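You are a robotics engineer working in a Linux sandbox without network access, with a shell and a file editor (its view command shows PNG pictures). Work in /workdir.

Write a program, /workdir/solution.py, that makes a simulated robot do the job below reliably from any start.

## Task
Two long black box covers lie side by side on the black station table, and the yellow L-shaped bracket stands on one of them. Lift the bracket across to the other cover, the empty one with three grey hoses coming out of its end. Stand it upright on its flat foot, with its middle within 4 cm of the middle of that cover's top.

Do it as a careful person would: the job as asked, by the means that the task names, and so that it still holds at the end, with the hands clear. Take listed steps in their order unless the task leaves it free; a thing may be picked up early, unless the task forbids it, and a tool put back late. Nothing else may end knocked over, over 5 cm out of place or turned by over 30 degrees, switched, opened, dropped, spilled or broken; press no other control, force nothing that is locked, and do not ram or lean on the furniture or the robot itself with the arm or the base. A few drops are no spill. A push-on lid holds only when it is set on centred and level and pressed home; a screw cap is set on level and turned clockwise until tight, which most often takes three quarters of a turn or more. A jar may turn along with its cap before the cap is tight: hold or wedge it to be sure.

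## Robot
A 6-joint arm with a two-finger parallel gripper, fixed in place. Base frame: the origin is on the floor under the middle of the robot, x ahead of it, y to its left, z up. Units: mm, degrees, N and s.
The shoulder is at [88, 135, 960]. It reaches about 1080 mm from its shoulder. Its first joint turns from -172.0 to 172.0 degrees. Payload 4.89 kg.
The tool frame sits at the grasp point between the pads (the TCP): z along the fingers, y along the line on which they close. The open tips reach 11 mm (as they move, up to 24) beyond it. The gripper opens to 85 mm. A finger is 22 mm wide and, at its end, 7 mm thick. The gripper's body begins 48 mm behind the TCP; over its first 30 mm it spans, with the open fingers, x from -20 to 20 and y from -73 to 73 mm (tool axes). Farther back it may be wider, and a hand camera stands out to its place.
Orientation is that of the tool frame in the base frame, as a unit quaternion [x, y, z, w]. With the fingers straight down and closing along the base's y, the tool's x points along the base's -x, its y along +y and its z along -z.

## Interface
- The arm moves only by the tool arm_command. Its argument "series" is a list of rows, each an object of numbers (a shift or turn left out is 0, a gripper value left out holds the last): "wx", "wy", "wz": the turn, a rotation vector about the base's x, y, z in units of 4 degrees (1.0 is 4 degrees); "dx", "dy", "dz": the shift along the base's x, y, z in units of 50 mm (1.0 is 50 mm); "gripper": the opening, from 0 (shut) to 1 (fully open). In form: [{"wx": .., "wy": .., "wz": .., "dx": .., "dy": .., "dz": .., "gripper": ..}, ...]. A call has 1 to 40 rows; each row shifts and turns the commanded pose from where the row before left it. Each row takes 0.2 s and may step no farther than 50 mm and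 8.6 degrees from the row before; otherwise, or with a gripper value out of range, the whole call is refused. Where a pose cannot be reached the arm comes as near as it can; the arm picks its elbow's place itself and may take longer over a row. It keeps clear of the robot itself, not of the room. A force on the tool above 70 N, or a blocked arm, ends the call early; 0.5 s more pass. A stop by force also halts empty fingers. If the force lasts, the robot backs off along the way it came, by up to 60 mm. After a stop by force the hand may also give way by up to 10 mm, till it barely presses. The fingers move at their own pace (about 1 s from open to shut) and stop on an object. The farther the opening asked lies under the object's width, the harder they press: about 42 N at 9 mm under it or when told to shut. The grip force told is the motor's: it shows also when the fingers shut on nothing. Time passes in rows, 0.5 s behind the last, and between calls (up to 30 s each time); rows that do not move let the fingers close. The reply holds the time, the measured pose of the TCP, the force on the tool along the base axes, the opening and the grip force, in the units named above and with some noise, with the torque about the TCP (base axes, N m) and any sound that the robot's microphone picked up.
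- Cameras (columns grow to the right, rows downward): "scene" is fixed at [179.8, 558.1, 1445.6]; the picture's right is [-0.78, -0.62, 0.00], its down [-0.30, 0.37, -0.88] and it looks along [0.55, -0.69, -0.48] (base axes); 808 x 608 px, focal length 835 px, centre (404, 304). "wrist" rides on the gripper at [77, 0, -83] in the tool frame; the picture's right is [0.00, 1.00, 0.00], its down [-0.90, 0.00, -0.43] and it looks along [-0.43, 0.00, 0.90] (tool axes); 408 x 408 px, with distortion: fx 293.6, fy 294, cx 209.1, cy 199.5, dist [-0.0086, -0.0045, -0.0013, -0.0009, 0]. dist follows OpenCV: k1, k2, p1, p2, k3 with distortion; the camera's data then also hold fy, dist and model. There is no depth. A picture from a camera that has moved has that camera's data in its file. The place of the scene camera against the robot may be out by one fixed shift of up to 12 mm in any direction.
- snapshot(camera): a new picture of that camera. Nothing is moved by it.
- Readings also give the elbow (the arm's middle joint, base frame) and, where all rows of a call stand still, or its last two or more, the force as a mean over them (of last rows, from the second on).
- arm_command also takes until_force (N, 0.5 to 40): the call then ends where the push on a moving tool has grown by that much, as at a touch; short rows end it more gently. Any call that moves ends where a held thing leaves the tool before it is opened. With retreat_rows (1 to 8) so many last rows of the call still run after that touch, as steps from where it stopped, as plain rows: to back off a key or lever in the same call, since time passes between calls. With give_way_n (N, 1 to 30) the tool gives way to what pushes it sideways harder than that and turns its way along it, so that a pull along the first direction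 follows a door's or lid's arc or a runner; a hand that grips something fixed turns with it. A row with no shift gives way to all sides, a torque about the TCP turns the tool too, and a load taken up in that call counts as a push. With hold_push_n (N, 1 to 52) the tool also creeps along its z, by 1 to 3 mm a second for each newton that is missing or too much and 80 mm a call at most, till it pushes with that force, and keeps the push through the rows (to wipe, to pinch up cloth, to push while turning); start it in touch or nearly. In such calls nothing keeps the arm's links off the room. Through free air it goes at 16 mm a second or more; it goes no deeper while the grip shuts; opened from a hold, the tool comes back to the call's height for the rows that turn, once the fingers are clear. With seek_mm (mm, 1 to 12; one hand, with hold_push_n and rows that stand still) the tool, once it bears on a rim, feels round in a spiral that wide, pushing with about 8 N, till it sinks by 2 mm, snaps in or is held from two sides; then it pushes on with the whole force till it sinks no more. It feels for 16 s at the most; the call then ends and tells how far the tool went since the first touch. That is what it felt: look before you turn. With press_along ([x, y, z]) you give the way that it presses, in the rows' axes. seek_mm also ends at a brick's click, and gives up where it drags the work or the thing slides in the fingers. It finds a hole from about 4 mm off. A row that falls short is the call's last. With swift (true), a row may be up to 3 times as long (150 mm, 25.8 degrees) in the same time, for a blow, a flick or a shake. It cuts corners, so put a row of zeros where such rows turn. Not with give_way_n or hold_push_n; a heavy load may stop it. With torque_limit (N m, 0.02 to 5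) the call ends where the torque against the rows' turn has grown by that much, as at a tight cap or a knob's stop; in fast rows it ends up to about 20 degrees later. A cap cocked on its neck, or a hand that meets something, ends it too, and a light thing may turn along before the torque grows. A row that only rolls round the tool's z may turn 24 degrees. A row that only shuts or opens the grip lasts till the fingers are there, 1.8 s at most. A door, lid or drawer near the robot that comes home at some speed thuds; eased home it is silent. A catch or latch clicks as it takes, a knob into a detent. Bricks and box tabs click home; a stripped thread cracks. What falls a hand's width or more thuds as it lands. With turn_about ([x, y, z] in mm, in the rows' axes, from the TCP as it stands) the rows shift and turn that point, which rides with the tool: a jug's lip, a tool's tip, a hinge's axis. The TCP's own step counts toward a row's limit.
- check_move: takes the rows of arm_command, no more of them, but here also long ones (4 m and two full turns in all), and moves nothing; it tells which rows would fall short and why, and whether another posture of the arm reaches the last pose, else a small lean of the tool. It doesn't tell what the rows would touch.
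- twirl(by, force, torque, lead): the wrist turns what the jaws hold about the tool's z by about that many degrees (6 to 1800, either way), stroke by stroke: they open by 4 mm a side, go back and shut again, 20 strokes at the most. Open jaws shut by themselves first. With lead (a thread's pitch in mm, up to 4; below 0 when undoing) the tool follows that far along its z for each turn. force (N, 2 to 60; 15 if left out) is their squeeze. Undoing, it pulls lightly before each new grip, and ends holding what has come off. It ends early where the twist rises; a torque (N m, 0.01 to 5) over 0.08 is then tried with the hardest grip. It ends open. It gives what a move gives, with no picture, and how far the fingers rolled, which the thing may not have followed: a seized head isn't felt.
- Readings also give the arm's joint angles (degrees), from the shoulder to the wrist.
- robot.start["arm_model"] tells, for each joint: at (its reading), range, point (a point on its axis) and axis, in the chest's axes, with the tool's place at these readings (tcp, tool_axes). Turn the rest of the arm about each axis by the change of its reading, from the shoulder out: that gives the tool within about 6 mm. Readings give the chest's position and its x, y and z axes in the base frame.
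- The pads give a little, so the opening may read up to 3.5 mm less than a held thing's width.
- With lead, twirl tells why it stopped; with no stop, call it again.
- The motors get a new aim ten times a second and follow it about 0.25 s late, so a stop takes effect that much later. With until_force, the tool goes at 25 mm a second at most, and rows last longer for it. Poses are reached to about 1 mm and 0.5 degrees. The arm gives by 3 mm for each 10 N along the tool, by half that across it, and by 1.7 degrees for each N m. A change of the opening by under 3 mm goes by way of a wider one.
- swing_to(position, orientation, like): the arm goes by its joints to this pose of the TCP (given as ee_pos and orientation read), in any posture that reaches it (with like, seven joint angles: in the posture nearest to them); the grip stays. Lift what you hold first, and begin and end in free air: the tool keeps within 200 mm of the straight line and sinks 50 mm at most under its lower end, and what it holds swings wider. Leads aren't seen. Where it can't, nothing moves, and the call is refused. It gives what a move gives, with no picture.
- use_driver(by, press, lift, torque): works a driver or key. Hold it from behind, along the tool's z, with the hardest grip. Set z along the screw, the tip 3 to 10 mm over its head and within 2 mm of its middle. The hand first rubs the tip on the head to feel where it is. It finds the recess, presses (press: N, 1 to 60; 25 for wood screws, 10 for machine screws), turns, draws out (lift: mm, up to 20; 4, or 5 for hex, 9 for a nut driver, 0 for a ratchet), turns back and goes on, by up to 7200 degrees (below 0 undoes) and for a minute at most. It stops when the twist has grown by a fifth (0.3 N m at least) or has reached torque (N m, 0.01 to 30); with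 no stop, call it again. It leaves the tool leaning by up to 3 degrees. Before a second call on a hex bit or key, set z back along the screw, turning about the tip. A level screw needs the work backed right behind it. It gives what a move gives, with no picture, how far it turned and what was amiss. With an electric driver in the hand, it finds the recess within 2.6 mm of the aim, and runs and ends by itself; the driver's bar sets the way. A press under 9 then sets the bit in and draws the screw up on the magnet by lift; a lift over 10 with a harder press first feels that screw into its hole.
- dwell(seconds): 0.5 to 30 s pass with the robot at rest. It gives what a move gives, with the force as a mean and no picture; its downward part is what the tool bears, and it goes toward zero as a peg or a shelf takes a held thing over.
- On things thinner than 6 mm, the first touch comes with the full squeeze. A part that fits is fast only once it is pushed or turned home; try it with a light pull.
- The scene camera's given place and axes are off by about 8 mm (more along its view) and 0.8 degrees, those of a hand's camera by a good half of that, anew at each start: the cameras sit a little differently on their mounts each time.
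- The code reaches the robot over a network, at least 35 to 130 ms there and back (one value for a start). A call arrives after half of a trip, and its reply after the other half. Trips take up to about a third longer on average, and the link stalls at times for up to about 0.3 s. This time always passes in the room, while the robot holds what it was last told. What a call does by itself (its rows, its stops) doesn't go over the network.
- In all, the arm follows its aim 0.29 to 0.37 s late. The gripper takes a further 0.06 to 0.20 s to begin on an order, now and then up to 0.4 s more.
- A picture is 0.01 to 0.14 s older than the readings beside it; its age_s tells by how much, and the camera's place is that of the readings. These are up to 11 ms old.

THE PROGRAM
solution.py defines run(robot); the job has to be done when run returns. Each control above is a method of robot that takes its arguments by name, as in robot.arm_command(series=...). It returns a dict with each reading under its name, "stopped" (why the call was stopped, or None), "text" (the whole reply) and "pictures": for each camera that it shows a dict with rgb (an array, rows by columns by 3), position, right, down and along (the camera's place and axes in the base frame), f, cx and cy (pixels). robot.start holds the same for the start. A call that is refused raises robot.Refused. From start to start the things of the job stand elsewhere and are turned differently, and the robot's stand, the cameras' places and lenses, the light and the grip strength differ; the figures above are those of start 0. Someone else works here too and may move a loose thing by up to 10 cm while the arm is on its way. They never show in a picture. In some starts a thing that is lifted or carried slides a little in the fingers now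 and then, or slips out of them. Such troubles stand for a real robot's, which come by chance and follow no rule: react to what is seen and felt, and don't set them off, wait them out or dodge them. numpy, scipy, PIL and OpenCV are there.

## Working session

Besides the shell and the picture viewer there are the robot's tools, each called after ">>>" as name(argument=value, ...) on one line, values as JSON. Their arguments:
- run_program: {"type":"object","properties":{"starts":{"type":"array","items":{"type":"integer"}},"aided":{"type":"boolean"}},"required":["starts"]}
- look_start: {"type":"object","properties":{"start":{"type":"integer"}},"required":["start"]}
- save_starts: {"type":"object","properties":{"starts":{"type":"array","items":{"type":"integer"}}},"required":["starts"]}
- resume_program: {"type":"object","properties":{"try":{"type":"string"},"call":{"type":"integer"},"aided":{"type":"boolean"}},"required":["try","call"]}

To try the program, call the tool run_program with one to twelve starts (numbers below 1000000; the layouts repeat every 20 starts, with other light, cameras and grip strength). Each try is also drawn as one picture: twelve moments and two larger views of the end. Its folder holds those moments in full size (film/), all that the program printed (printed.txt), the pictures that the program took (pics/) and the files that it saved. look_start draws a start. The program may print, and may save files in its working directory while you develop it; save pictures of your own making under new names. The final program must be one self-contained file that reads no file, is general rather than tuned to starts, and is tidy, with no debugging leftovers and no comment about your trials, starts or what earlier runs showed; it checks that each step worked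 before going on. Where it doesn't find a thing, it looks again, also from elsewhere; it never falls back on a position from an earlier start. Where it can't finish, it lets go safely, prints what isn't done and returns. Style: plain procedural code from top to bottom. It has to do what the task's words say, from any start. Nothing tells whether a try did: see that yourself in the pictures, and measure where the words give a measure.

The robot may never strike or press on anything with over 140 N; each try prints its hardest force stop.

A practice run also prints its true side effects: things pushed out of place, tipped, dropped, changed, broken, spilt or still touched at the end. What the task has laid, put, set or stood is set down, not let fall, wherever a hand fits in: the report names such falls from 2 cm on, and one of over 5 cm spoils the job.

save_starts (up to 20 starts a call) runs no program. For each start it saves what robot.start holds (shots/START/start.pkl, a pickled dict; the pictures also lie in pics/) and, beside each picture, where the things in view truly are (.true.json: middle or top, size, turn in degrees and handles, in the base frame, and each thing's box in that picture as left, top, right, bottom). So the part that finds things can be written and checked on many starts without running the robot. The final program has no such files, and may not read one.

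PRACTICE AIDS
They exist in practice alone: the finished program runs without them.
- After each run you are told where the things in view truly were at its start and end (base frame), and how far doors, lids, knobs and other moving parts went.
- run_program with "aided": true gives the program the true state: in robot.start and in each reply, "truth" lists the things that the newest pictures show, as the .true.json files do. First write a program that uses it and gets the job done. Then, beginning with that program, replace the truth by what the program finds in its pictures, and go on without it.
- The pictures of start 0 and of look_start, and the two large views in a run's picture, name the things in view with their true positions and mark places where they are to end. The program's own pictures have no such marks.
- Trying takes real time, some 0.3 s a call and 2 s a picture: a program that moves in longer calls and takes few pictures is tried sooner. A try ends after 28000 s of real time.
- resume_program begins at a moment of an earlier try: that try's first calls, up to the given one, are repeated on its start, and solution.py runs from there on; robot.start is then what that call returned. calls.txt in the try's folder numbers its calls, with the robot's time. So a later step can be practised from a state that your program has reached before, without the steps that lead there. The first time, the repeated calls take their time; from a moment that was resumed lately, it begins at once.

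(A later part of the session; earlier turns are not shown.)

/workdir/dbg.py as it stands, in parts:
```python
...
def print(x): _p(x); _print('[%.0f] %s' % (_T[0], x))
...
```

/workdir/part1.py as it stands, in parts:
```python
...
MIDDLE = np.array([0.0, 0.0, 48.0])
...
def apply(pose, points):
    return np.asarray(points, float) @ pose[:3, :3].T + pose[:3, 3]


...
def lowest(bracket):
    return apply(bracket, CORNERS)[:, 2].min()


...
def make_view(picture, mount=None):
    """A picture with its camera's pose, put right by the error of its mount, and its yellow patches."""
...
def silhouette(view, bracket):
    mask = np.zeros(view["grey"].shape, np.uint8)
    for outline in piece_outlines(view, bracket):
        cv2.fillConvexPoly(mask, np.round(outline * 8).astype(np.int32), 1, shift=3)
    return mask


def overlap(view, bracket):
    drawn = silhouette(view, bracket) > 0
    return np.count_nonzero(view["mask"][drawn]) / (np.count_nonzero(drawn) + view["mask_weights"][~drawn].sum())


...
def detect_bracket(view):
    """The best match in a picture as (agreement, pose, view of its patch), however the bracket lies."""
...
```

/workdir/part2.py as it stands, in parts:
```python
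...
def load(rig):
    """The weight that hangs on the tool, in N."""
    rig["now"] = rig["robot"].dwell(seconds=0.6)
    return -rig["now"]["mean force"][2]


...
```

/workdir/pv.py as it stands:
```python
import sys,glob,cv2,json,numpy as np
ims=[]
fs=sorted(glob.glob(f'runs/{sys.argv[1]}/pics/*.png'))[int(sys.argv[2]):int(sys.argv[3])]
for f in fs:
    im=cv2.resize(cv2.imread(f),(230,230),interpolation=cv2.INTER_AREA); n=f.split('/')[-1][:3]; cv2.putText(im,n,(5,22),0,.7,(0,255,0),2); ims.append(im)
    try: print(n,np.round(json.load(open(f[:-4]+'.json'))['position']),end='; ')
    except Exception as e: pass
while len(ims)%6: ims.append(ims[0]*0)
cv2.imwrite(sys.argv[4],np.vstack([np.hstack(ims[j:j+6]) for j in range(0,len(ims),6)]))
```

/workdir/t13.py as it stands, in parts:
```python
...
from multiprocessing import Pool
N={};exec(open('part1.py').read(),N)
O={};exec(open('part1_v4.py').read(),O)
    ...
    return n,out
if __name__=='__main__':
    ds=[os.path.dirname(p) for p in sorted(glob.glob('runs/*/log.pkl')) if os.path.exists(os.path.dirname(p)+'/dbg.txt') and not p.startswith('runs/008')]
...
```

>>> run_program(starts=[51014,51015,51016,51017,51018,51019,51020,51022,51024,51025,51027,51029])

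```text
start 51014: the program ran to its end; ended at 116 s after 102 calls; force stops 0; side effects: none; picture: runs/021_start51014/film.png
truly, at the start (base frame, mm): yellow bracket middle [621.0, 122.0, 928.0], turned 55.0 degrees; right black cover top [990.0, 20.0, 880.0], turned 0.0 degrees
truly, at the end (base frame, mm): yellow bracket middle [991.0, 22.0, 928.0], turned -1.0 degrees; right black cover top [990.0, 20.0, 880.0], turned 0.0 degrees; top chuck jaw middle [880.0, 201.0, 849.0], slid to 0.0 (shut 0.0, open 12.0); left chuck jaw middle [854.0, 201.0, 804.0], slid to 0.0 (shut 0.0, open 12.0); right chuck jaw middle [907.0, 201.0, 804.0], slid to 0.0 (shut 0.0, open 12.0)
truly, parts that move: top chuck jaw slides from 0 (shut) to 12 (open) mm: 0 at the start, 0 to 0 on the way, 0 at the end; left chuck jaw slides from 0 (shut) to 12 (open) mm: 0 at the start, 0 to 0 on the way, 0 at the end; right chuck jaw slides from 0 (shut) to 12 (open) mm: 0 at the start, 0 to 0 on the way, 0 at the end
Looking again: the bracket does not show where it was.
Looking again: the fingers do not bear the bracket after the lift.
Looking again: the fingers do not bear the bracket after the lift.
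Done: the bracket stands 1 mm from the middle of the other cover.

start 51015: the program ran to its end; ended at 115 s after 93 calls; force stops 0; side effects: none; picture: runs/021_start51015/film.png
truly, at the start (base frame, mm): yellow bracket middle [638.0, 140.0, 928.0], turned -79.0 degrees; right black cover top [990.0, -30.0, 880.0], turned 0.0 degrees
truly, at the end (base frame, mm): yellow bracket middle [990.0, -30.0, 928.0], turned 1.0 degrees; right black cover top [990.0, -30.0, 880.0], turned 0.0 degrees; top chuck jaw middle [880.0, 151.0, 849.0], slid to 0.0 (shut 0.0, open 12.0); left chuck jaw middle [854.0, 151.0, 804.0], slid to 0.0 (shut 0.0, open 12.0); right chuck jaw middle [907.0, 151.0, 804.0], slid to 0.0 (shut 0.0, open 12.0)
truly, parts that move: top chuck jaw slides from 0 (shut) to 12 (open) mm: 0 at the start, 0 to 0 on the way, 0 at the end; left chuck jaw slides from 0 (shut) to 12 (open) mm: 0 at the start, 0 to 0 on the way, 0 at the end; right chuck jaw slides from 0 (shut) to 12 (open) mm: 0 at the start, 0 to 0 on the way, 0 at the end
Correcting: the bracket has moved in the fingers.
Looking again: the bracket moved in the fingers and was put back down.
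Looking again: the bracket does not show where it was.
Done: the bracket stands 2 mm from the middle of the other cover.

start 51016: the program ran to its end; ended at 65 s after 54 calls; force stops 0; side effects: none; picture: runs/021_start51016/film.png
truly, at the start (base frame, mm): yellow bracket middle [629.0, 188.0, 928.0], turned 176.0 degrees; right black cover top [990.0, 20.0, 880.0], turned 0.0 degrees
truly, at the end (base frame, mm): yellow bracket middle [991.0, 19.0, 928.0], turned -180.0 degrees; right black cover top [990.0, 20.0, 880.0], turned 0.0 degrees; top chuck jaw middle [880.0, 201.0, 849.0], slid to 0.0 (shut 0.0, open 12.0); left chuck jaw middle [854.0, 201.0, 804.0], slid to 0.0 (shut 0.0, open 12.0); right chuck jaw middle [907.0, 201.0, 804.0], slid to 0.0 (shut 0.0, open 12.0)
truly, parts that move: top chuck jaw slides from 0 (shut) to 12 (open) mm: 0 at the start, 0 to 0 on the way, 0 at the end; left chuck jaw slides from 0 (shut) to 12 (open) mm: 0 at the start, 0 to 0 on the way, 0 at the end; right chuck jaw slides from 0 (shut) to 12 (open) mm: 0 at the start, 0 to 0 on the way, 0 at the end
Looking again: the bracket does not show where it was.
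Done: the bracket stands 1 mm from the middle of the other cover.

start 51017: the program ran to its end; ended at 61 s after 45 calls; force stops 0; side effects: none; picture: runs/021_start51017/film.png
truly, at the start (base frame, mm): yellow bracket middle [305.0, 490.0, 928.0], turned 73.0 degrees; right black cover top [686.0, 643.0, 880.0], turned 45.0 degrees; top chuck jaw middle [480.0, 694.0, 849.0], slid to 0.0 (shut 0.0, open 12.0)
truly, at the end (base frame, mm): yellow bracket middle [687.0, 639.0, 928.0], turned 45.0 degrees; right black cover top [686.0, 643.0, 880.0], turned 45.0 degrees; top chuck jaw middle [480.0, 694.0, 849.0], slid to 0.0 (shut 0.0, open 12.0); left chuck jaw middle [462.0, 675.0, 804.0], slid to 0.0 (shut 0.0, open 12.0); right chuck jaw middle [499.0, 712.0, 804.0], slid to 0.0 (shut 0.0, open 12.0)
truly, parts that move: top chuck jaw slides from 0 (shut) to 12 (open) mm: 0 at the start, 0 to 0 on the way, 0 at the end; left chuck jaw slides from 0 (shut) to 12 (open) mm: 0 at the start, 0 to 0 on the way, 0 at the end; right chuck jaw slides from 0 (shut) to 12 (open) mm: 0 at the start, 0 to 0 on the way, 0 at the end
Done: the bracket stands 3 mm from the middle of the other cover.

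start 51018: the program ran to its end; ended at 67 s after 49 calls; force stops 0; side effects: none; picture: runs/021_start51018/film.png
truly, at the start (base frame, mm): yellow bracket middle [638.0, 108.0, 928.0], turned 106.0 degrees; right black cover top [990.0, -30.0, 880.0], turned 0.0 degrees
truly, at the end (base frame, mm): yellow bracket middle [988.0, -31.0, 928.0], turned 180.0 degrees; right black cover top [990.0, -30.0, 880.0], turned 0.0 degrees; top chuck jaw middle [880.0, 151.0, 849.0], slid to 0.0 (shut 0.0, open 12.0); left chuck jaw middle [854.0, 151.0, 804.0], slid to 0.0 (shut 0.0, open 12.0); right chuck jaw middle [907.0, 151.0, 804.0], slid to 0.0 (shut 0.0, open 12.0)
truly, parts that move: top chuck jaw slides from 0 (shut) to 12 (open) mm: 0 at the start, 0 to 0 on the way, 0 at the end; left chuck jaw slides from 0 (shut) to 12 (open) mm: 0 at the start, 0 to 0 on the way, 0 at the end; right chuck jaw slides from 0 (shut) to 12 (open) mm: 0 at the start, 0 to 0 on the way, 0 at the end
Done: the bracket stands 2 mm from the middle of the other cover.

start 51019: the program ran to its end; ended at 63 s after 45 calls; force stops 0; side effects: none; picture: runs/021_start51019/film.png
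truly, at the start (base frame, mm): yellow bracket middle [484.0, -313.0, 928.0], turned 139.0 degrees; right black cover top [644.0, -686.0, 880.0], turned -45.0 degrees; brass spigot middle [11.0, -590.0, 783.0], turned -45.0 degrees; brass spigot middle [-40.0, -540.0, 783.0], turned -45.0 degrees; parts pallet middle [33.0, -568.0, 765.0], turned -45.0 degrees; steel spigot middle [-91.0, -489.0, 783.0], turned -45.0 degrees; steel spigot middle [-37.0, -639.0, 783.0], turned -45.0 degrees; steel spigot middle [-88.0, -588.0, 783.0], turned -45.0 degrees
truly, at the end (base frame, mm): yellow bracket middle [640.0, -686.0, 928.0], turned 137.0 degrees; right black cover top [644.0, -686.0, 880.0], turned -45.0 degrees; top chuck jaw middle [694.0, -480.0, 849.0], slid to 0.0 (shut 0.0, open 12.0); left chuck jaw middle [676.0, -461.0, 804.0], slid to 0.0 (shut 0.0, open 12.0); right chuck jaw middle [713.0, -499.0, 804.0], slid to 0.0 (shut 0.0, open 12.0)
truly, parts that move: top chuck jaw slides from 0 (shut) to 12 (open) mm: 0 at the start, 0 to 0 on the way, 0 at the end; left chuck jaw slides from 0 (shut) to 12 (open) mm: 0 at the start, 0 to 0 on the way, 0 at the end; right chuck jaw slides from 0 (shut) to 12 (open) mm: 0 at the start, 0 to 0 on the way, 0 at the end
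Done: the bracket stands 3 mm from the middle of the other cover.

start 51020: the program ran to its end; ended at 65 s after 47 calls; force stops 0; side effects: none; picture: runs/021_start51020/film.png
truly, at the start (base frame, mm): yellow bracket middle [569.0, 107.0, 928.0], turned 102.0 degrees; right black cover top [990.0, -30.0, 880.0], turned 0.0 degrees
truly, at the end (base frame, mm): yellow bracket middle [990.0, -32.0, 928.0], turned 180.0 degrees; right black cover top [990.0, -30.0, 880.0], turned 0.0 degrees; top chuck jaw middle [880.0, 151.0, 849.0], slid to 0.0 (shut 0.0, open 12.0); left chuck jaw middle [854.0, 151.0, 804.0], slid to 0.0 (shut 0.0, open 12.0); right chuck jaw middle [907.0, 151.0, 804.0], slid to 0.0 (shut 0.0, open 12.0)
truly, parts that move: top chuck jaw slides from 0 (shut) to 12 (open) mm: 0 at the start, 0 to 0 on the way, 0 at the end; left chuck jaw slides from 0 (shut) to 12 (open) mm: 0 at the start, 0 to 0 on the way, 0 at the end; right chuck jaw slides from 0 (shut) to 12 (open) mm: 0 at the start, 0 to 0 on the way, 0 at the end
Done: the bracket stands 1 mm from the middle of the other cover.

start 51022: the program ran to its end; ended at 70 s after 56 calls; force stops 0; side effects: none; picture: runs/021_start51022/film.png
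truly, at the start (base frame, mm): yellow bracket middle [630.0, 126.0, 928.0], turned 13.0 degrees; right black cover top [990.0, 20.0, 880.0], turned 0.0 degrees; parts pallet middle [475.0, -328.0, 765.0], turned 0.0 degrees; brass spigot middle [475.0, -360.0, 783.0], turned 0.0 degrees; brass spigot middle [403.0, -360.0, 783.0], turned 0.0 degrees; steel spigot middle [331.0, -360.0, 783.0], turned 0.0 degrees; steel spigot middle [475.0, -428.0, 783.0], turned 0.0 degrees; steel spigot middle [403.0, -428.0, 783.0], turned 0.0 degrees
truly, at the end (base frame, mm): yellow bracket middle [991.0, 23.0, 928.0], turned 0.0 degrees; right black cover top [990.0, 20.0, 880.0], turned 0.0 degrees; top chuck jaw middle [880.0, 201.0, 849.0], slid to 0.0 (shut 0.0, open 12.0); left chuck jaw middle [854.0, 201.0, 804.0], slid to 0.0 (shut 0.0, open 12.0); right chuck jaw middle [907.0, 201.0, 804.0], slid to 0.0 (shut 0.0, open 12.0)
truly, parts that move: top chuck jaw slides from 0 (shut) to 12 (open) mm: 0 at the start, 0 to 0 on the way, 0 at the end; left chuck jaw slides from 0 (shut) to 12 (open) mm: 0 at the start, 0 to 0 on the way, 0 at the end; right chuck jaw slides from 0 (shut) to 12 (open) mm: 0 at the start, 0 to 0 on the way, 0 at the end
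Looking again: the bracket does not show where it was.
Done: the bracket stands 3 mm from the middle of the other cover.

start 51024: the program ran to its end; ended at 64 s after 47 calls; force stops 0; side effects: none; picture: runs/021_start51024/film.png
truly, at the start (base frame, mm): yellow bracket middle [581.0, 89.0, 928.0], turned -86.0 degrees; right black cover top [990.0, -30.0, 880.0], turned 0.0 degrees
truly, at the end (base frame, mm): yellow bracket middle [989.0, -31.0, 928.0], turned 1.0 degrees; right black cover top [990.0, -30.0, 880.0], turned 0.0 degrees; top chuck jaw middle [880.0, 151.0, 849.0], slid to 0.0 (shut 0.0, open 12.0); left chuck jaw middle [854.0, 151.0, 804.0], slid to 0.0 (shut 0.0, open 12.0); right chuck jaw middle [907.0, 151.0, 804.0], slid to 0.0 (shut 0.0, open 12.0)
truly, parts that move: top chuck jaw slides from 0 (shut) to 12 (open) mm: 0 at the start, 0 to 0 on the way, 0 at the end; left chuck jaw slides from 0 (shut) to 12 (open) mm: 0 at the start, 0 to 0 on the way, 0 at the end; right chuck jaw slides from 0 (shut) to 12 (open) mm: 0 at the start, 0 to 0 on the way, 0 at the end
Done: the bracket stands 2 mm from the middle of the other cover.

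start 51025: the program ran to its end; ended at 88 s after 75 calls; force stops 0; side effects: none; picture: runs/021_start51025/film.png
truly, at the start (base frame, mm): yellow bracket middle [453.0, -312.0, 928.0], turned -180.0 degrees; right black cover top [643.0, -686.0, 880.0], turned -45.0 degrees
truly, at the end (base frame, mm): yellow bracket middle [640.0, -686.0, 928.0], turned 135.0 degrees; right black cover top [643.0, -686.0, 880.0], turned -45.0 degrees; top chuck jaw middle [694.0, -480.0, 849.0], slid to 0.0 (shut 0.0, open 12.0); left chuck jaw middle [675.0, -462.0, 804.0], slid to 0.0 (shut 0.0, open 12.0); right chuck jaw middle [713.0, -499.0, 804.0], slid to 0.0 (shut 0.0, open 12.0)
truly, parts that move: top chuck jaw slides from 0 (shut) to 12 (open) mm: 0 at the start, 0 to 0 on the way, 0 at the end; left chuck jaw slides from 0 (shut) to 12 (open) mm: 0 at the start, 0 to 0 on the way, 0 at the end; right chuck jaw slides from 0 (shut) to 12 (open) mm: 0 at the start, 0 to 0 on the way, 0 at the end
Looking again: the bracket does not show where it was.
Looking again: the fingers do not bear the bracket after the lift.
Done: the bracket stands 4 mm from the middle of the other cover.

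start 51027: the program ran to its end; ended at 70 s after 55 calls; force stops 0; side effects: none; picture: runs/021_start51027/film.png
truly, at the start (base frame, mm): yellow bracket middle [644.0, 98.0, 928.0], turned -123.0 degrees; right black cover top [1040.0, -30.0, 880.0], turned 0.0 degrees
truly, at the end (base frame, mm): yellow bracket middle [1037.0, -33.0, 928.0], turned -180.0 degrees; right black cover top [1040.0, -30.0, 880.0], turned 0.0 degrees; top chuck jaw middle [930.0, 151.0, 849.0], slid to 0.0 (shut 0.0, open 12.0); left chuck jaw middle [904.0, 151.0, 804.0], slid to 0.0 (shut 0.0, open 12.0); right chuck jaw middle [957.0, 151.0, 804.0], slid to 0.0 (shut 0.0, open 12.0)
truly, parts that move: top chuck jaw slides from 0 (shut) to 12 (open) mm: 0 at the start, 0 to 0 on the way, 0 at the end; left chuck jaw slides from 0 (shut) to 12 (open) mm: 0 at the start, 0 to 0 on the way, 0 at the end; right chuck jaw slides from 0 (shut) to 12 (open) mm: 0 at the start, 0 to 0 on the way, 0 at the end
Done: the bracket stands 4 mm from the middle of the other cover.

start 51029: the program ran to its end; ended at 104 s after 94 calls; force stops 0; side effects: none; picture: runs/021_start51029/film.png
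truly, at the start (base frame, mm): yellow bracket middle [657.0, 122.0, 928.0], turned 143.0 degrees; right black cover top [1040.0, -30.0, 880.0], turned 0.0 degrees
truly, at the end (base frame, mm): yellow bracket middle [1043.0, -32.0, 928.0], turned -180.0 degrees; right black cover top [1040.0, -30.0, 880.0], turned 0.0 degrees; top chuck jaw middle [930.0, 151.0, 849.0], slid to 0.0 (shut 0.0, open 12.0); left chuck jaw middle [904.0, 151.0, 804.0], slid to 0.0 (shut 0.0, open 12.0); right chuck jaw middle [957.0, 151.0, 804.0], slid to 0.0 (shut 0.0, open 12.0)
truly, parts that move: top chuck jaw slides from 0 (shut) to 12 (open) mm: 0 at the start, 0 to 0 on the way, 0 at the end; left chuck jaw slides from 0 (shut) to 12 (open) mm: 0 at the start, 0 to 0 on the way, 0 at the end; right chuck jaw slides from 0 (shut) to 12 (open) mm: 0 at the start, 0 to 0 on the way, 0 at the end
Correcting: the bracket has moved in the fingers.
Looking again: the bracket moved in the fingers and was put back down.
Done: the bracket stands 3 mm from the middle of the other cover.
```

View /workdir/runs/020_start3009/film.png

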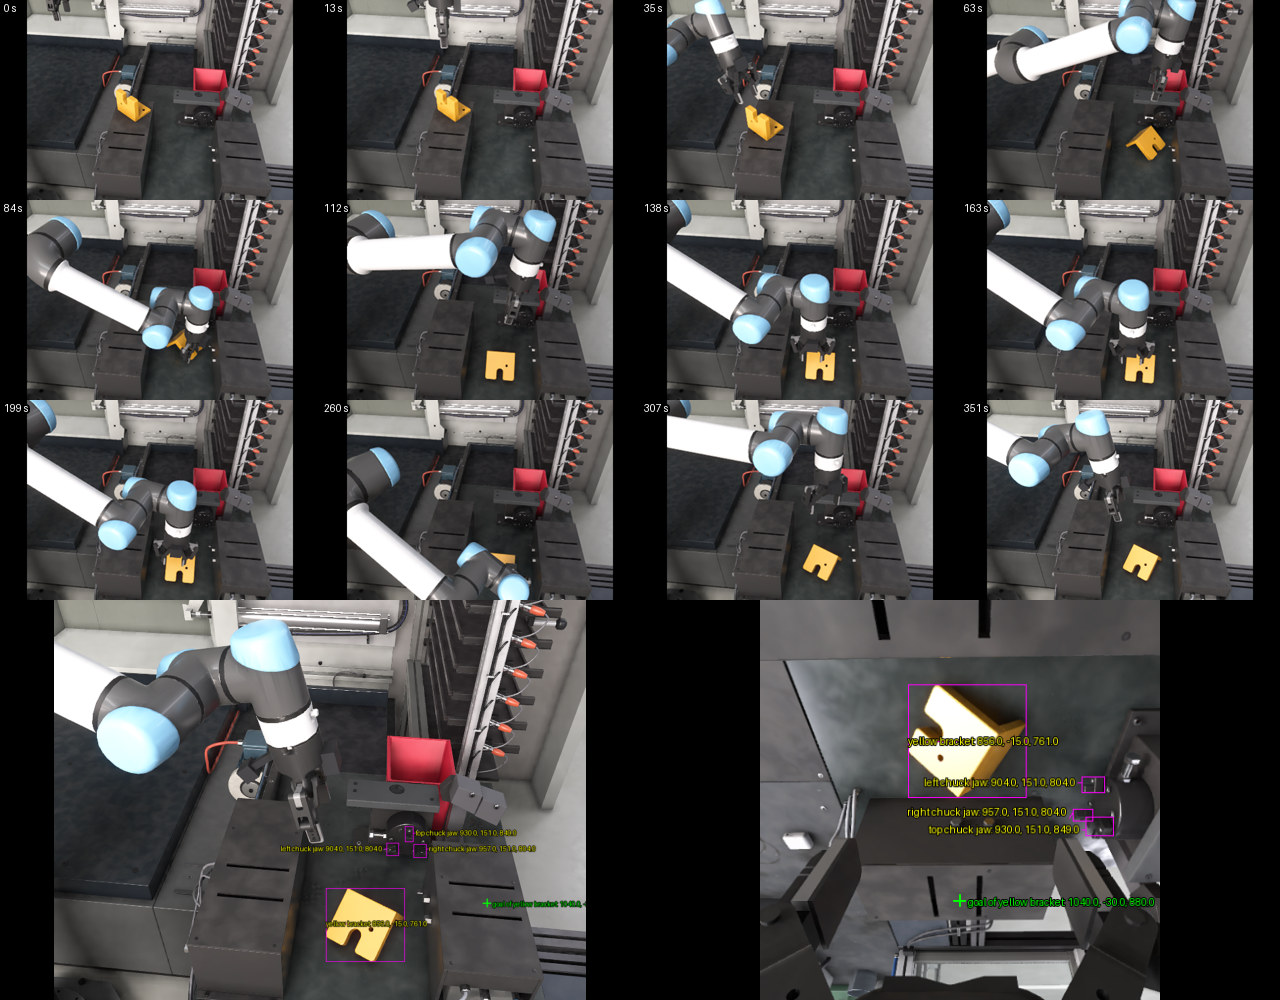

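```bash
cd /workdir && ls runs/020_start3009/pics/*.png | wc -l; python pv.py 020_start3009 10 60 z.png
```

```text
49
056 [ 504.   92. 1070.]; 058 [ 514.   81. 1039.]; 061 [538.  68. 979.]; 065 [ 539.   67. 1025.]; 070 [ 685.   19. 1127.]; 075 [ 809.   69. 1136.]; 083 [830.  62. 960.]; 085 [828.  64. 925.]; 088 [826.  64. 860.]; 098 [817.  -1. 987.]; 103 [ 797.  -23. 1130.]; 107 [ 786. -108. 1109.]; 122 [815.  -2. 963.]; 124 [814.  -0. 928.]; 126 [816.   1. 863.]; 131 [818.  -2. 882.]; 143 [816. -24. 976.]; 148 [ 799.  -32. 1132.]; 151 [ 785. -115. 1110.]; 160 [825. -13. 957.]; 162 [824. -11. 923.]; 164 [823.  -9. 884.]; 167 [826. -12. 994.]; 172 [ 799.  -32. 1130.]; 176 [ 783. -116. 1109.]; 179 [ 790.   55. 1111.]; 189 [ 878. -261.  870.]; 191 [ 877. -238.  843.]; 194 [ 879. -196.  790.]; 200 [ 783. -211.  973.]; 205 [ 809.  -18. 1134.]; 209 [ 797. -102. 1110.]; 212 [ 800.   67. 1110.]; 216 [ 673.  -15. 1088.]; 217 [ 828. -624. 1570.]; 220 [ 796.  -16. 1148.]; 223 [ 798. -103. 1110.]; 227 [ 802.   69. 1109.]; 230 [ 673.  -14. 1088.]; 
```

View /workdir/z.png

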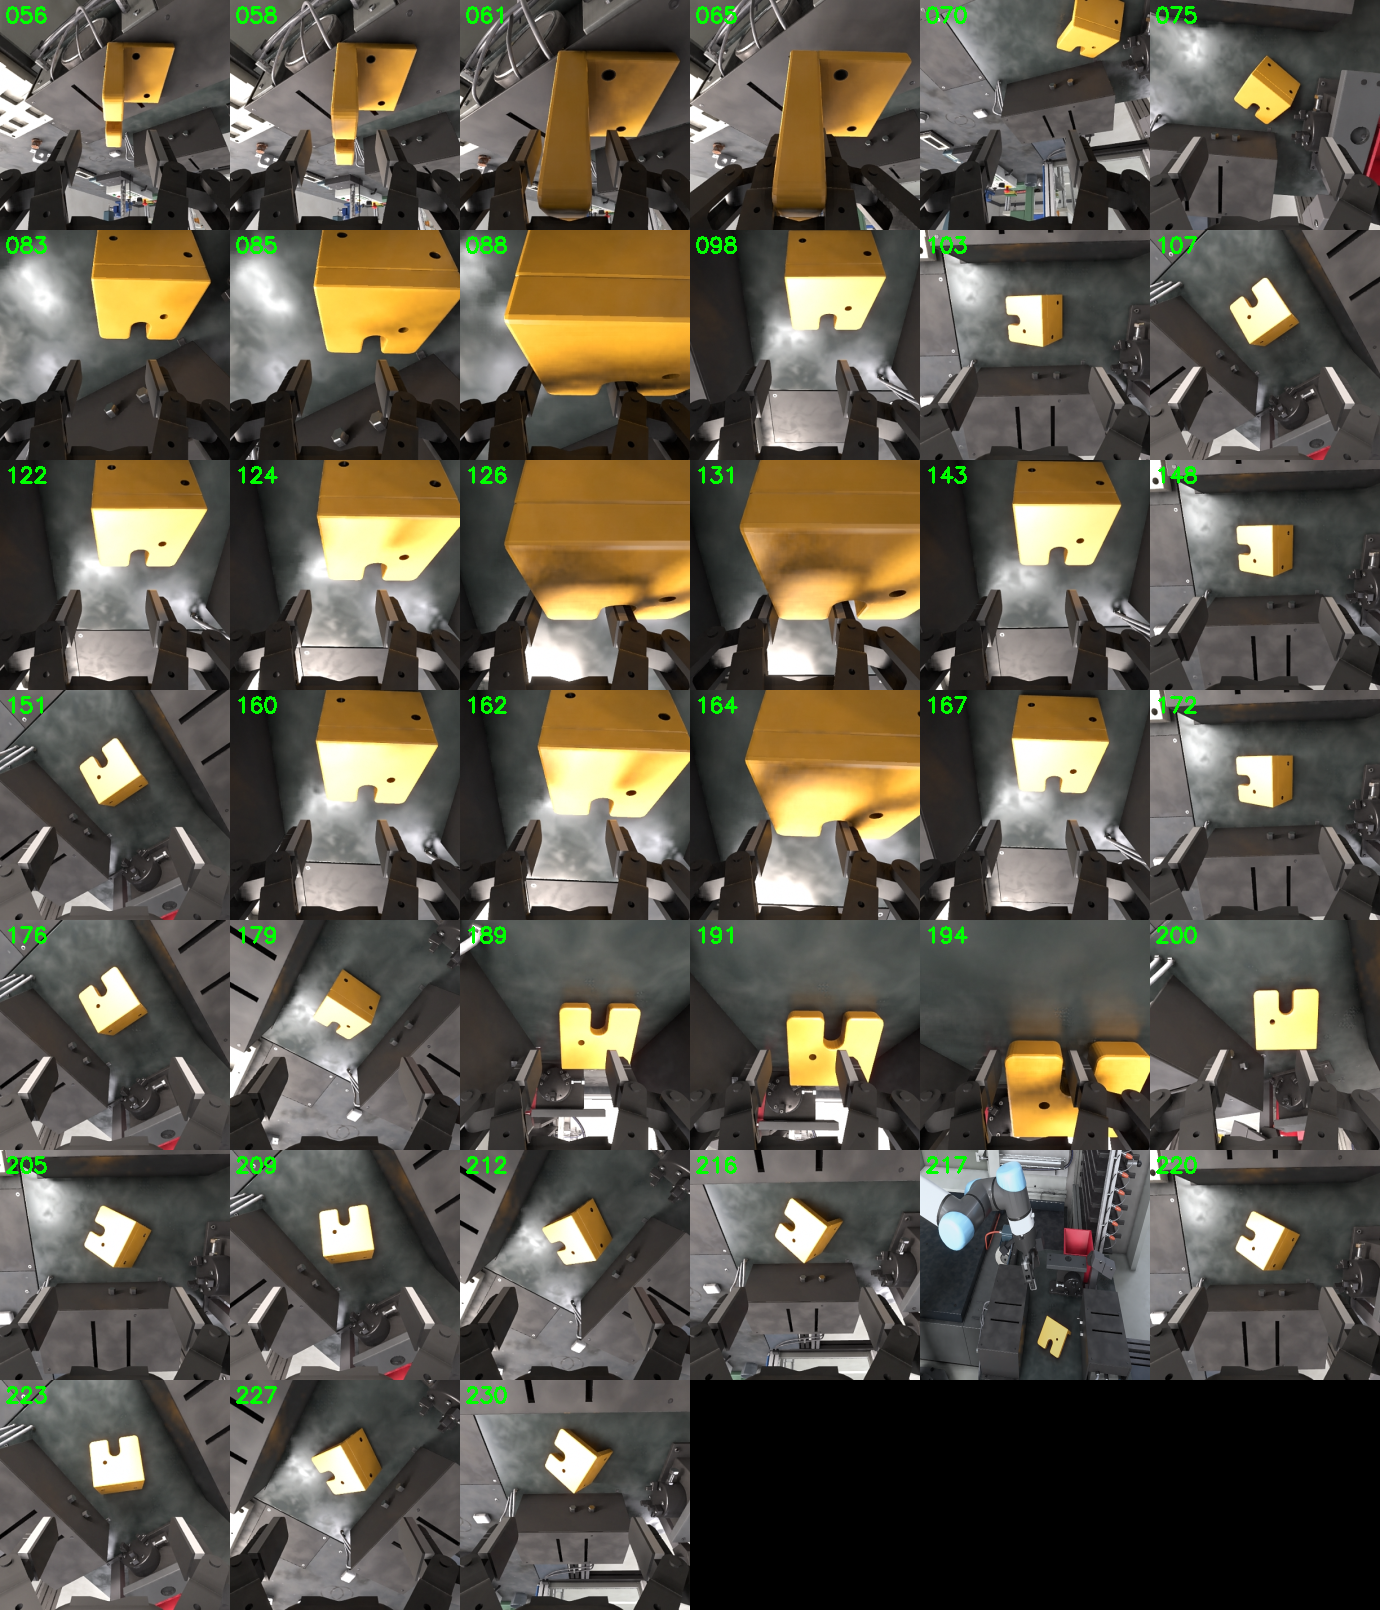

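```bash
cd /workdir && cat runs/020_start3009/pics/205_wrist.json; cat > t14.py <<'EOF'
import pickle,sys,warnings,json,glob;warnings.simplefilter('ignore')
exec(open('part1.py').read())
np.set_printoptions(suppress=True,precision=1)
def f(x): return 'None' if x is None else 'mid%s%s low %.1f'%(apply(x,MIDDLE),Rotation.from_matrix(x[:3,:3]).as_euler('ZYX',degrees=True),lowest(x))
def pic(run,n):
    fn=glob.glob(f'runs/{run}/pics/{n:03d}_*.png')[0]; p=json.load(open(fn[:-4]+'.json')); p['rgb']=cv2.imread(fn)[:,:,::-1].copy(); return p
if __name__=='__main__':
  ims=[]
  for n in map(int,sys.argv[2:]):
    p=pic(sys.argv[1],n); v=make_view(p); s,b,seen=detect_bracket(v)
    print(n,'%.2f'%s,f(b),'' if b is None else 'overlap %.2f'%overlap(seen,b))
    K=4
    im=cv2.resize(p['rgb'][:,:,::-1].copy(),None,fx=K,fy=K,interpolation=cv2.INTER_NEAREST)
    for c in v['patches']: cv2.polylines(im,[c*K+K//2],True,(255,0,0),1)
    if b is not None:
        m=cv2.resize(silhouette(seen,b),None,fx=K,fy=K,interpolation=cv2.INTER_NEAREST); cv2.drawContours(im,cv2.findContours(m,cv2.RETR_LIST,cv2.CHAIN_APPROX_NONE)[0],-1,(0,255,0),1)
        for e in seen['edge']: cv2.circle(im,tuple(np.round((e+.5)*K).astype(int)),2,(0,0,255),-1)
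    x,y,w,h=cv2.boundingRect(v['patches'][0]); r=max(w,h)//2+14
    ims.append(cv2.resize(cv2.getRectSubPix(im,(2*r*K,2*r*K),((x+w/2)*K,(y+h/2)*K)),(380,380),interpolation=cv2.INTER_AREA)); cv2.putText(ims[-1],str(n),(5,22),0,.7,(0,255,0),2)
  while len(ims)%4: ims.append(ims[0]*0)
  cv2.imwrite('z.png',np.vstack([np.hstack(ims[j:j+4]) for j in range(0,len(ims),4)]))
EOF
python t14.py 020_start3009 143 148 151 167 172 176 200 205 209 212 216 217
```

```text
{"position": [808.7, -17.8, 1133.5], "right": [0.0243, 0.9997, 0.0038], "down": [0.9639, -0.0245, 0.265], "along": [0.265, -0.0028, -0.9643], "f": 293.6, "cx": 209.1, "cy": 199.5, "fy": 294.0, "dist": [-0.0086, -0.0045, -0.0013, -0.0009, 0], "model": "radial", "age_s": 0.027}143 1.00 mid[844.2 -35.5 752.7][ -0.9  -0.3 126.3] low 741.4 overlap 0.99
148 0.83 mid[843.4 -35.5 762.4][ 85.2 -78.8 -86.2] low 704.8 overlap 0.92
151 0.64 mid[847.7 -46.8 768.4][ 89.5 -35.8 -92.6] low 704.4 overlap 0.71
167 0.77 mid[844.1 -36.2 752.7][ -0.9  -0.  126.8] low 741.1 overlap 0.77
172 0.83 mid[843.7 -35.6 763.6][ 85.5 -79.1 -86.4] low 706.1 overlap 0.92
176 0.59 mid[848.2 -46.9 768.3][ 89.7 -35.9 -92.9] low 704.1 overlap 0.67
200 0.96 mid[863.2 -16.1 756.8][-29.2  -1.3 127.6] low 743.6 overlap 0.97
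205 0.71 mid[853.5 -23.3 824.3][35.  88.1 63. ] low 772.4 overlap 0.73
209 0.79 mid[848.4 -27.7 796.3][-113.9  -62.8  176.7] low 733.0 overlap 0.74
212 0.78 mid[858.9 -10.2 746.8][45.3 70.  71.7] low 681.3 overlap 0.94
216 0.70 mid[865.2  -8.8 762.8][26.5 62.6 56.7] low 690.5 overlap 0.80
217 0.99 mid[844.1 -17.  776.8][-28.2  -1.5 125.3] low 763.7 overlap 0.99
```

View /workdir/z.png

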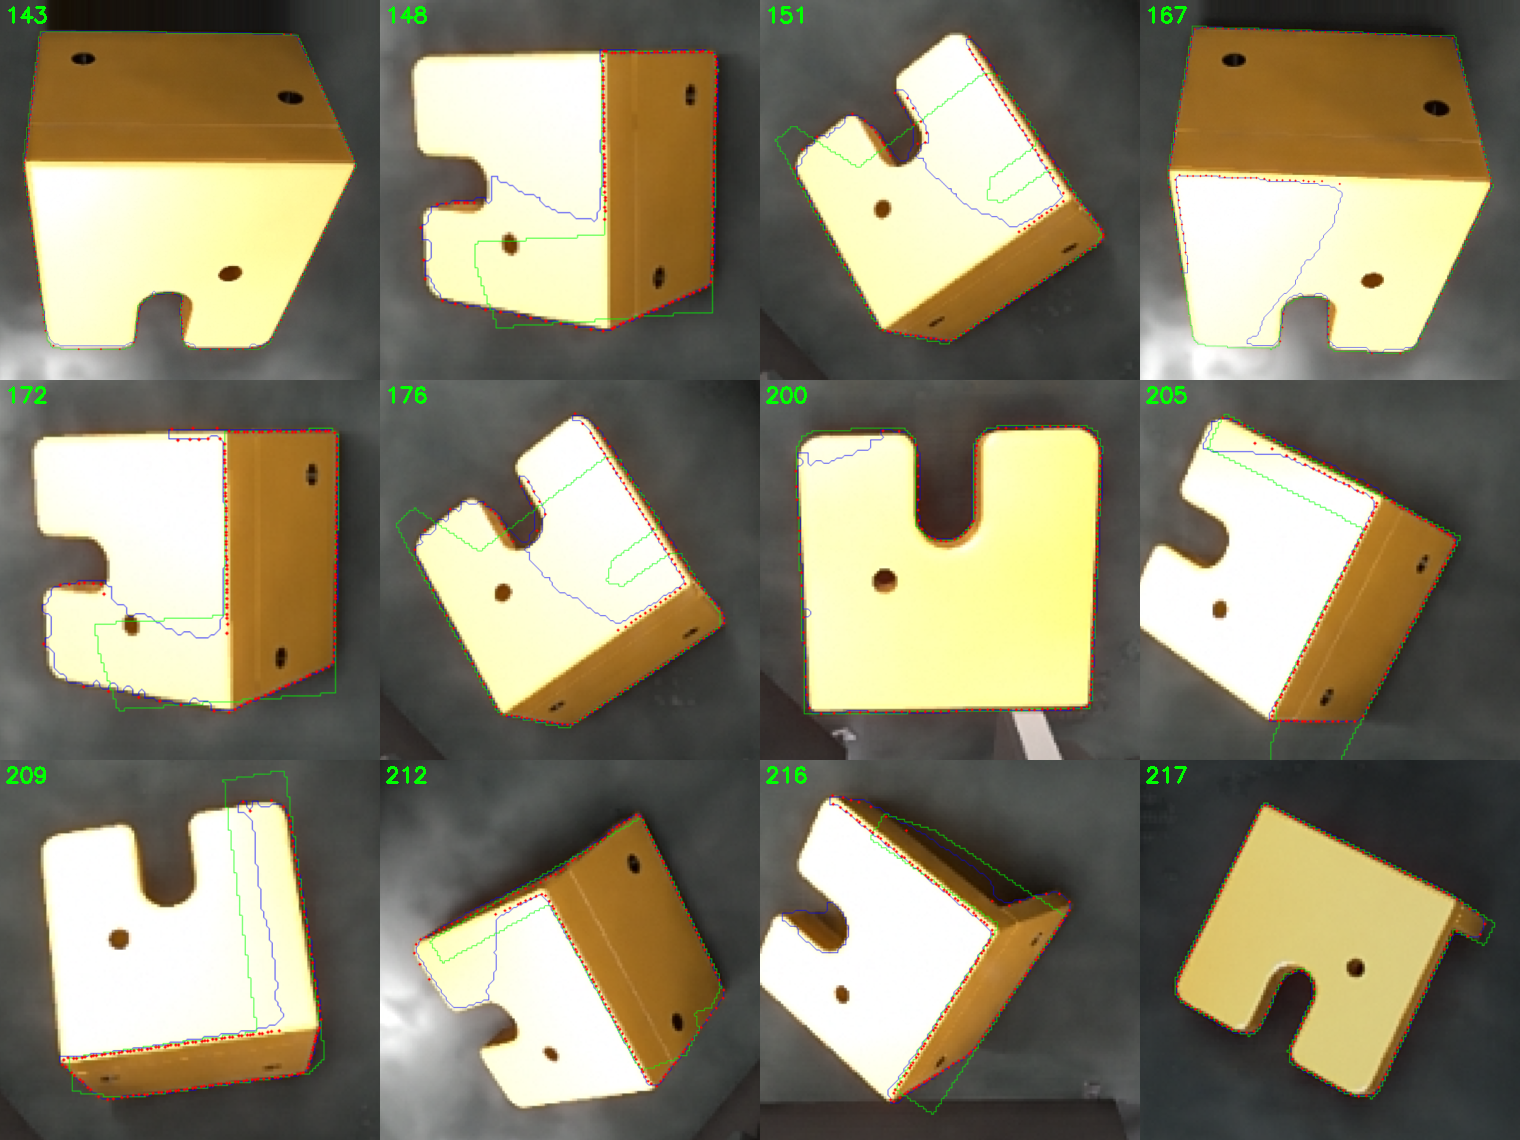

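```bash
cd /workdir && cat > t15.py <<'EOF'
import glob,cv2,numpy as np,pickle
from multiprocessing import Pool
cv2.setNumThreads(1)
def job(fn):
    rgb=cv2.GaussianBlur(cv2.imread(fn)[:,:,::-1].astype(np.float32),(0,0),0.6)
    grey = rgb.mean(axis=2)
    usable = (grey > 20) & (rgb.max(axis=2) < 245) & (np.ptp(rgb, axis=2) < 0.35 * grey)
    cast = np.median(rgb[usable] / grey[usable, None], axis=0) if usable.any() else 1.0
    red, green, blue = np.moveaxis(rgb / cast, 2, 0)
    yellow = (red - blue > 0.1 * red + 24) & (green - blue > 0.38 * (red - blue)) & (green < 1.15 * red)
    bright=(rgb[..., 0] > 240) & (rgb[..., 1] > 225)
    glaring = bright & (rgb[..., 1] - rgb[..., 2] > 25) & (green - blue > 25)
    old=cv2.morphologyEx((yellow | glaring).astype(np.uint8), cv2.MORPH_OPEN, np.ones((3, 3), np.uint8))
    cs=[c for c in cv2.findContours(old,cv2.RETR_EXTERNAL,cv2.CHAIN_APPROX_NONE)[0] if cv2.contourArea(c)>250]
    old=cv2.drawContours(old*0,cs,-1,1,-1)
    near=cv2.dilate(old,np.ones((7,7),np.uint8))
    n,lab=cv2.connectedComponents(bright.astype(np.uint8))
    rim=cv2.dilate(lab.astype(np.float32),np.ones((3,3))).astype(int)*(lab==0)
    cnt=np.maximum(np.bincount(rim.ravel(),minlength=n),1)
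    yl=0.6*red+0.4*green-blue
    sh=[np.bincount(rim.ravel(),(yl>t).ravel(),n)/cnt for t in (10,15,20,25,30)]
    new=np.bincount(lab.ravel(),(old==0).ravel(),n); touch=np.bincount(lab.ravel(),near.ravel(),n)
    out=[]
    for k in range(1,n):
        if new[k]>60 and sh[0][k]>0.35:
            ys,xs=np.nonzero(lab==k); out.append((fn,int(new[k]),bool(touch[k]),[round(s[k],2) for s in sh],(xs.mean(),ys.mean(),max(np.ptp(xs),np.ptp(ys)))))
    return out
if __name__=='__main__':
    fs=sorted(glob.glob('runs/*/pics/*.png')+glob.glob('shots/*/pics/*.png')); print(len(fs))
    with Pool(2) as P: R=[x for o in P.imap(job,fs,20) for x in o]
    pickle.dump(R,open('t15.pkl','wb')); print(len(R))
    for j,t in enumerate((10,15,20,25,30)):
        print(t,[(sum(r[3][j]>s and r[2] for r in R),sum(r[3][j]>s and not r[2] for r in R)) for s in (.5,.6,.7,.8,.9)])
    for r in R:
        if '3009' in r[0] and r[2]: print(r[:4])
EOF
python t15.py | sed 's/np.float64//g'
```

```text
2955
556
10 [(np.int64(184), np.int64(246)), (np.int64(159), np.int64(184)), (np.int64(148), np.int64(150)), (np.int64(132), np.int64(133)), (np.int64(97), np.int64(99))]
15 [(np.int64(166), np.int64(69)), (np.int64(150), np.int64(52)), (np.int64(137), np.int64(46)), (np.int64(115), np.int64(33)), (np.int64(74), np.int64(23))]
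20 [(np.int64(160), np.int64(14)), (np.int64(143), np.int64(5)), (np.int64(123), np.int64(2)), (np.int64(91), np.int64(1)), (np.int64(51), np.int64(1))]
25 [(np.int64(154), np.int64(7)), (np.int64(127), np.int64(1)), (np.int64(106), np.int64(1)), (np.int64(74), np.int64(1)), (np.int64(33), np.int64(1))]
30 [(np.int64(145), np.int64(2)), (np.int64(114), np.int64(1)), (np.int64(93), np.int64(1)), (np.int64(57), np.int64(1)), (np.int64(23), np.int64(1))]
('runs/020_start3009/pics/098_wrist.png', 535, True, [(0.83), (0.81), (0.8), (0.8), (0.79)])
('runs/020_start3009/pics/103_wrist.png', 2777, True, [(1.0), (1.0), (0.98), (0.97), (0.94)])
('runs/020_start3009/pics/107_wrist.png', 2317, True, [(1.0), (1.0), (1.0), (0.99), (0.98)])
('runs/020_start3009/pics/122_wrist.png', 876, True, [(0.82), (0.8), (0.8), (0.79), (0.78)])
('runs/020_start3009/pics/124_wrist.png', 756, True, [(0.9), (0.87), (0.87), (0.86), (0.84)])
('runs/020_start3009/pics/148_wrist.png', 2505, True, [(1.0), (1.0), (1.0), (0.99), (0.98)])
('runs/020_start3009/pics/151_wrist.png', 2419, True, [(1.0), (1.0), (0.99), (0.99), (0.98)])
('runs/020_start3009/pics/160_wrist.png', 383, True, [(0.89), (0.88), (0.87), (0.86), (0.85)])
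('runs/020_start3009/pics/162_wrist.png', 150, True, [(0.95), (0.92), (0.9), (0.89), (0.88)])
('runs/020_start3009/pics/164_wrist.png', 165, True, [(0.87), (0.86), (0.83), (0.81), (0.79)])
('runs/020_start3009/pics/167_wrist.png', 5915, True, [(0.81), (0.81), (0.79), (0.78), (0.76)])
('runs/020_start3009/pics/172_wrist.png', 3020, True, [(1.0), (0.99), (0.98), (0.96), (0.92)])
('runs/020_start3009/pics/176_wrist.png', 2802, True, [(1.0), (1.0), (1.0), (0.99), (0.98)])
('runs/020_start3009/pics/179_wrist.png', 301, True, [(0.77), (0.76), (0.75), (0.73), (0.7)])
('runs/020_start3009/pics/194_wrist.png', 61, True, [(0.86), (0.86), (0.86), (0.86), (0.85)])
('runs/020_start3009/pics/200_wrist.png', 157, True, [(1.0), (1.0), (1.0), (1.0), (1.0)])
('runs/020_start3009/pics/205_wrist.png', 4567, True, [(0.98), (0.95), (0.93), (0.87), (0.81)])
('runs/020_start3009/pics/209_wrist.png', 5102, True, [(0.99), (0.98), (0.95), (0.92), (0.87)])
('runs/020_start3009/pics/212_wrist.png', 3092, True, [(1.0), (0.99), (0.97), (0.85), (0.74)])
('runs/020_start3009/pics/216_wrist.png', 4725, True, [(0.98), (0.95), (0.92), (0.85), (0.75)])
('runs/020_start3009/pics/220_wrist.png', 4208, True, [(0.98), (0.95), (0.92), (0.85), (0.77)])
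('runs/020_start3009/pics/223_wrist.png', 5617, True, [(0.99), (0.98), (0.96), (0.93), (0.87)])
('runs/020_start3009/pics/227_wrist.png', 3094, True, [(1.0), (0.99), (0.96), (0.84), (0.71)])
('runs/020_start3009/pics/230_wrist.png', 4659, True, [(0.99), (0.98), (0.93), (0.88), (0.76)])
```

```bash
cd /workdir && cat > t16.py <<'EOF'
import pickle,cv2,numpy as np
R=[r for r in pickle.load(open('t15.pkl','rb')) if r[3][2]>0.55 and '3009' not in r[0]]
R.sort(key=lambda r:-r[3][2]); print(len(R)); ims=[]
for fn,a,t,sh,(x,y,s) in R:
    im=cv2.imread(fn); d=int(s*1.3+40); c=cv2.resize(cv2.getRectSubPix(im,(d,d),(x,y)),(120,120),interpolation=cv2.INTER_AREA)
    cv2.circle(c,(60,60),2,(0,0,255),-1); cv2.putText(c,'%.2f %d'%(sh[2],a),(2,12),0,.42,(0,255,0) if t else (0,0,255),1); ims.append(c)
while len(ims)%13: ims.append(ims[0]*0)
cv2.imwrite('z.png',np.vstack([np.hstack(ims[j:j+13]) for j in range(0,len(ims),13)]))
EOF
python t16.py
```

```text
135
```

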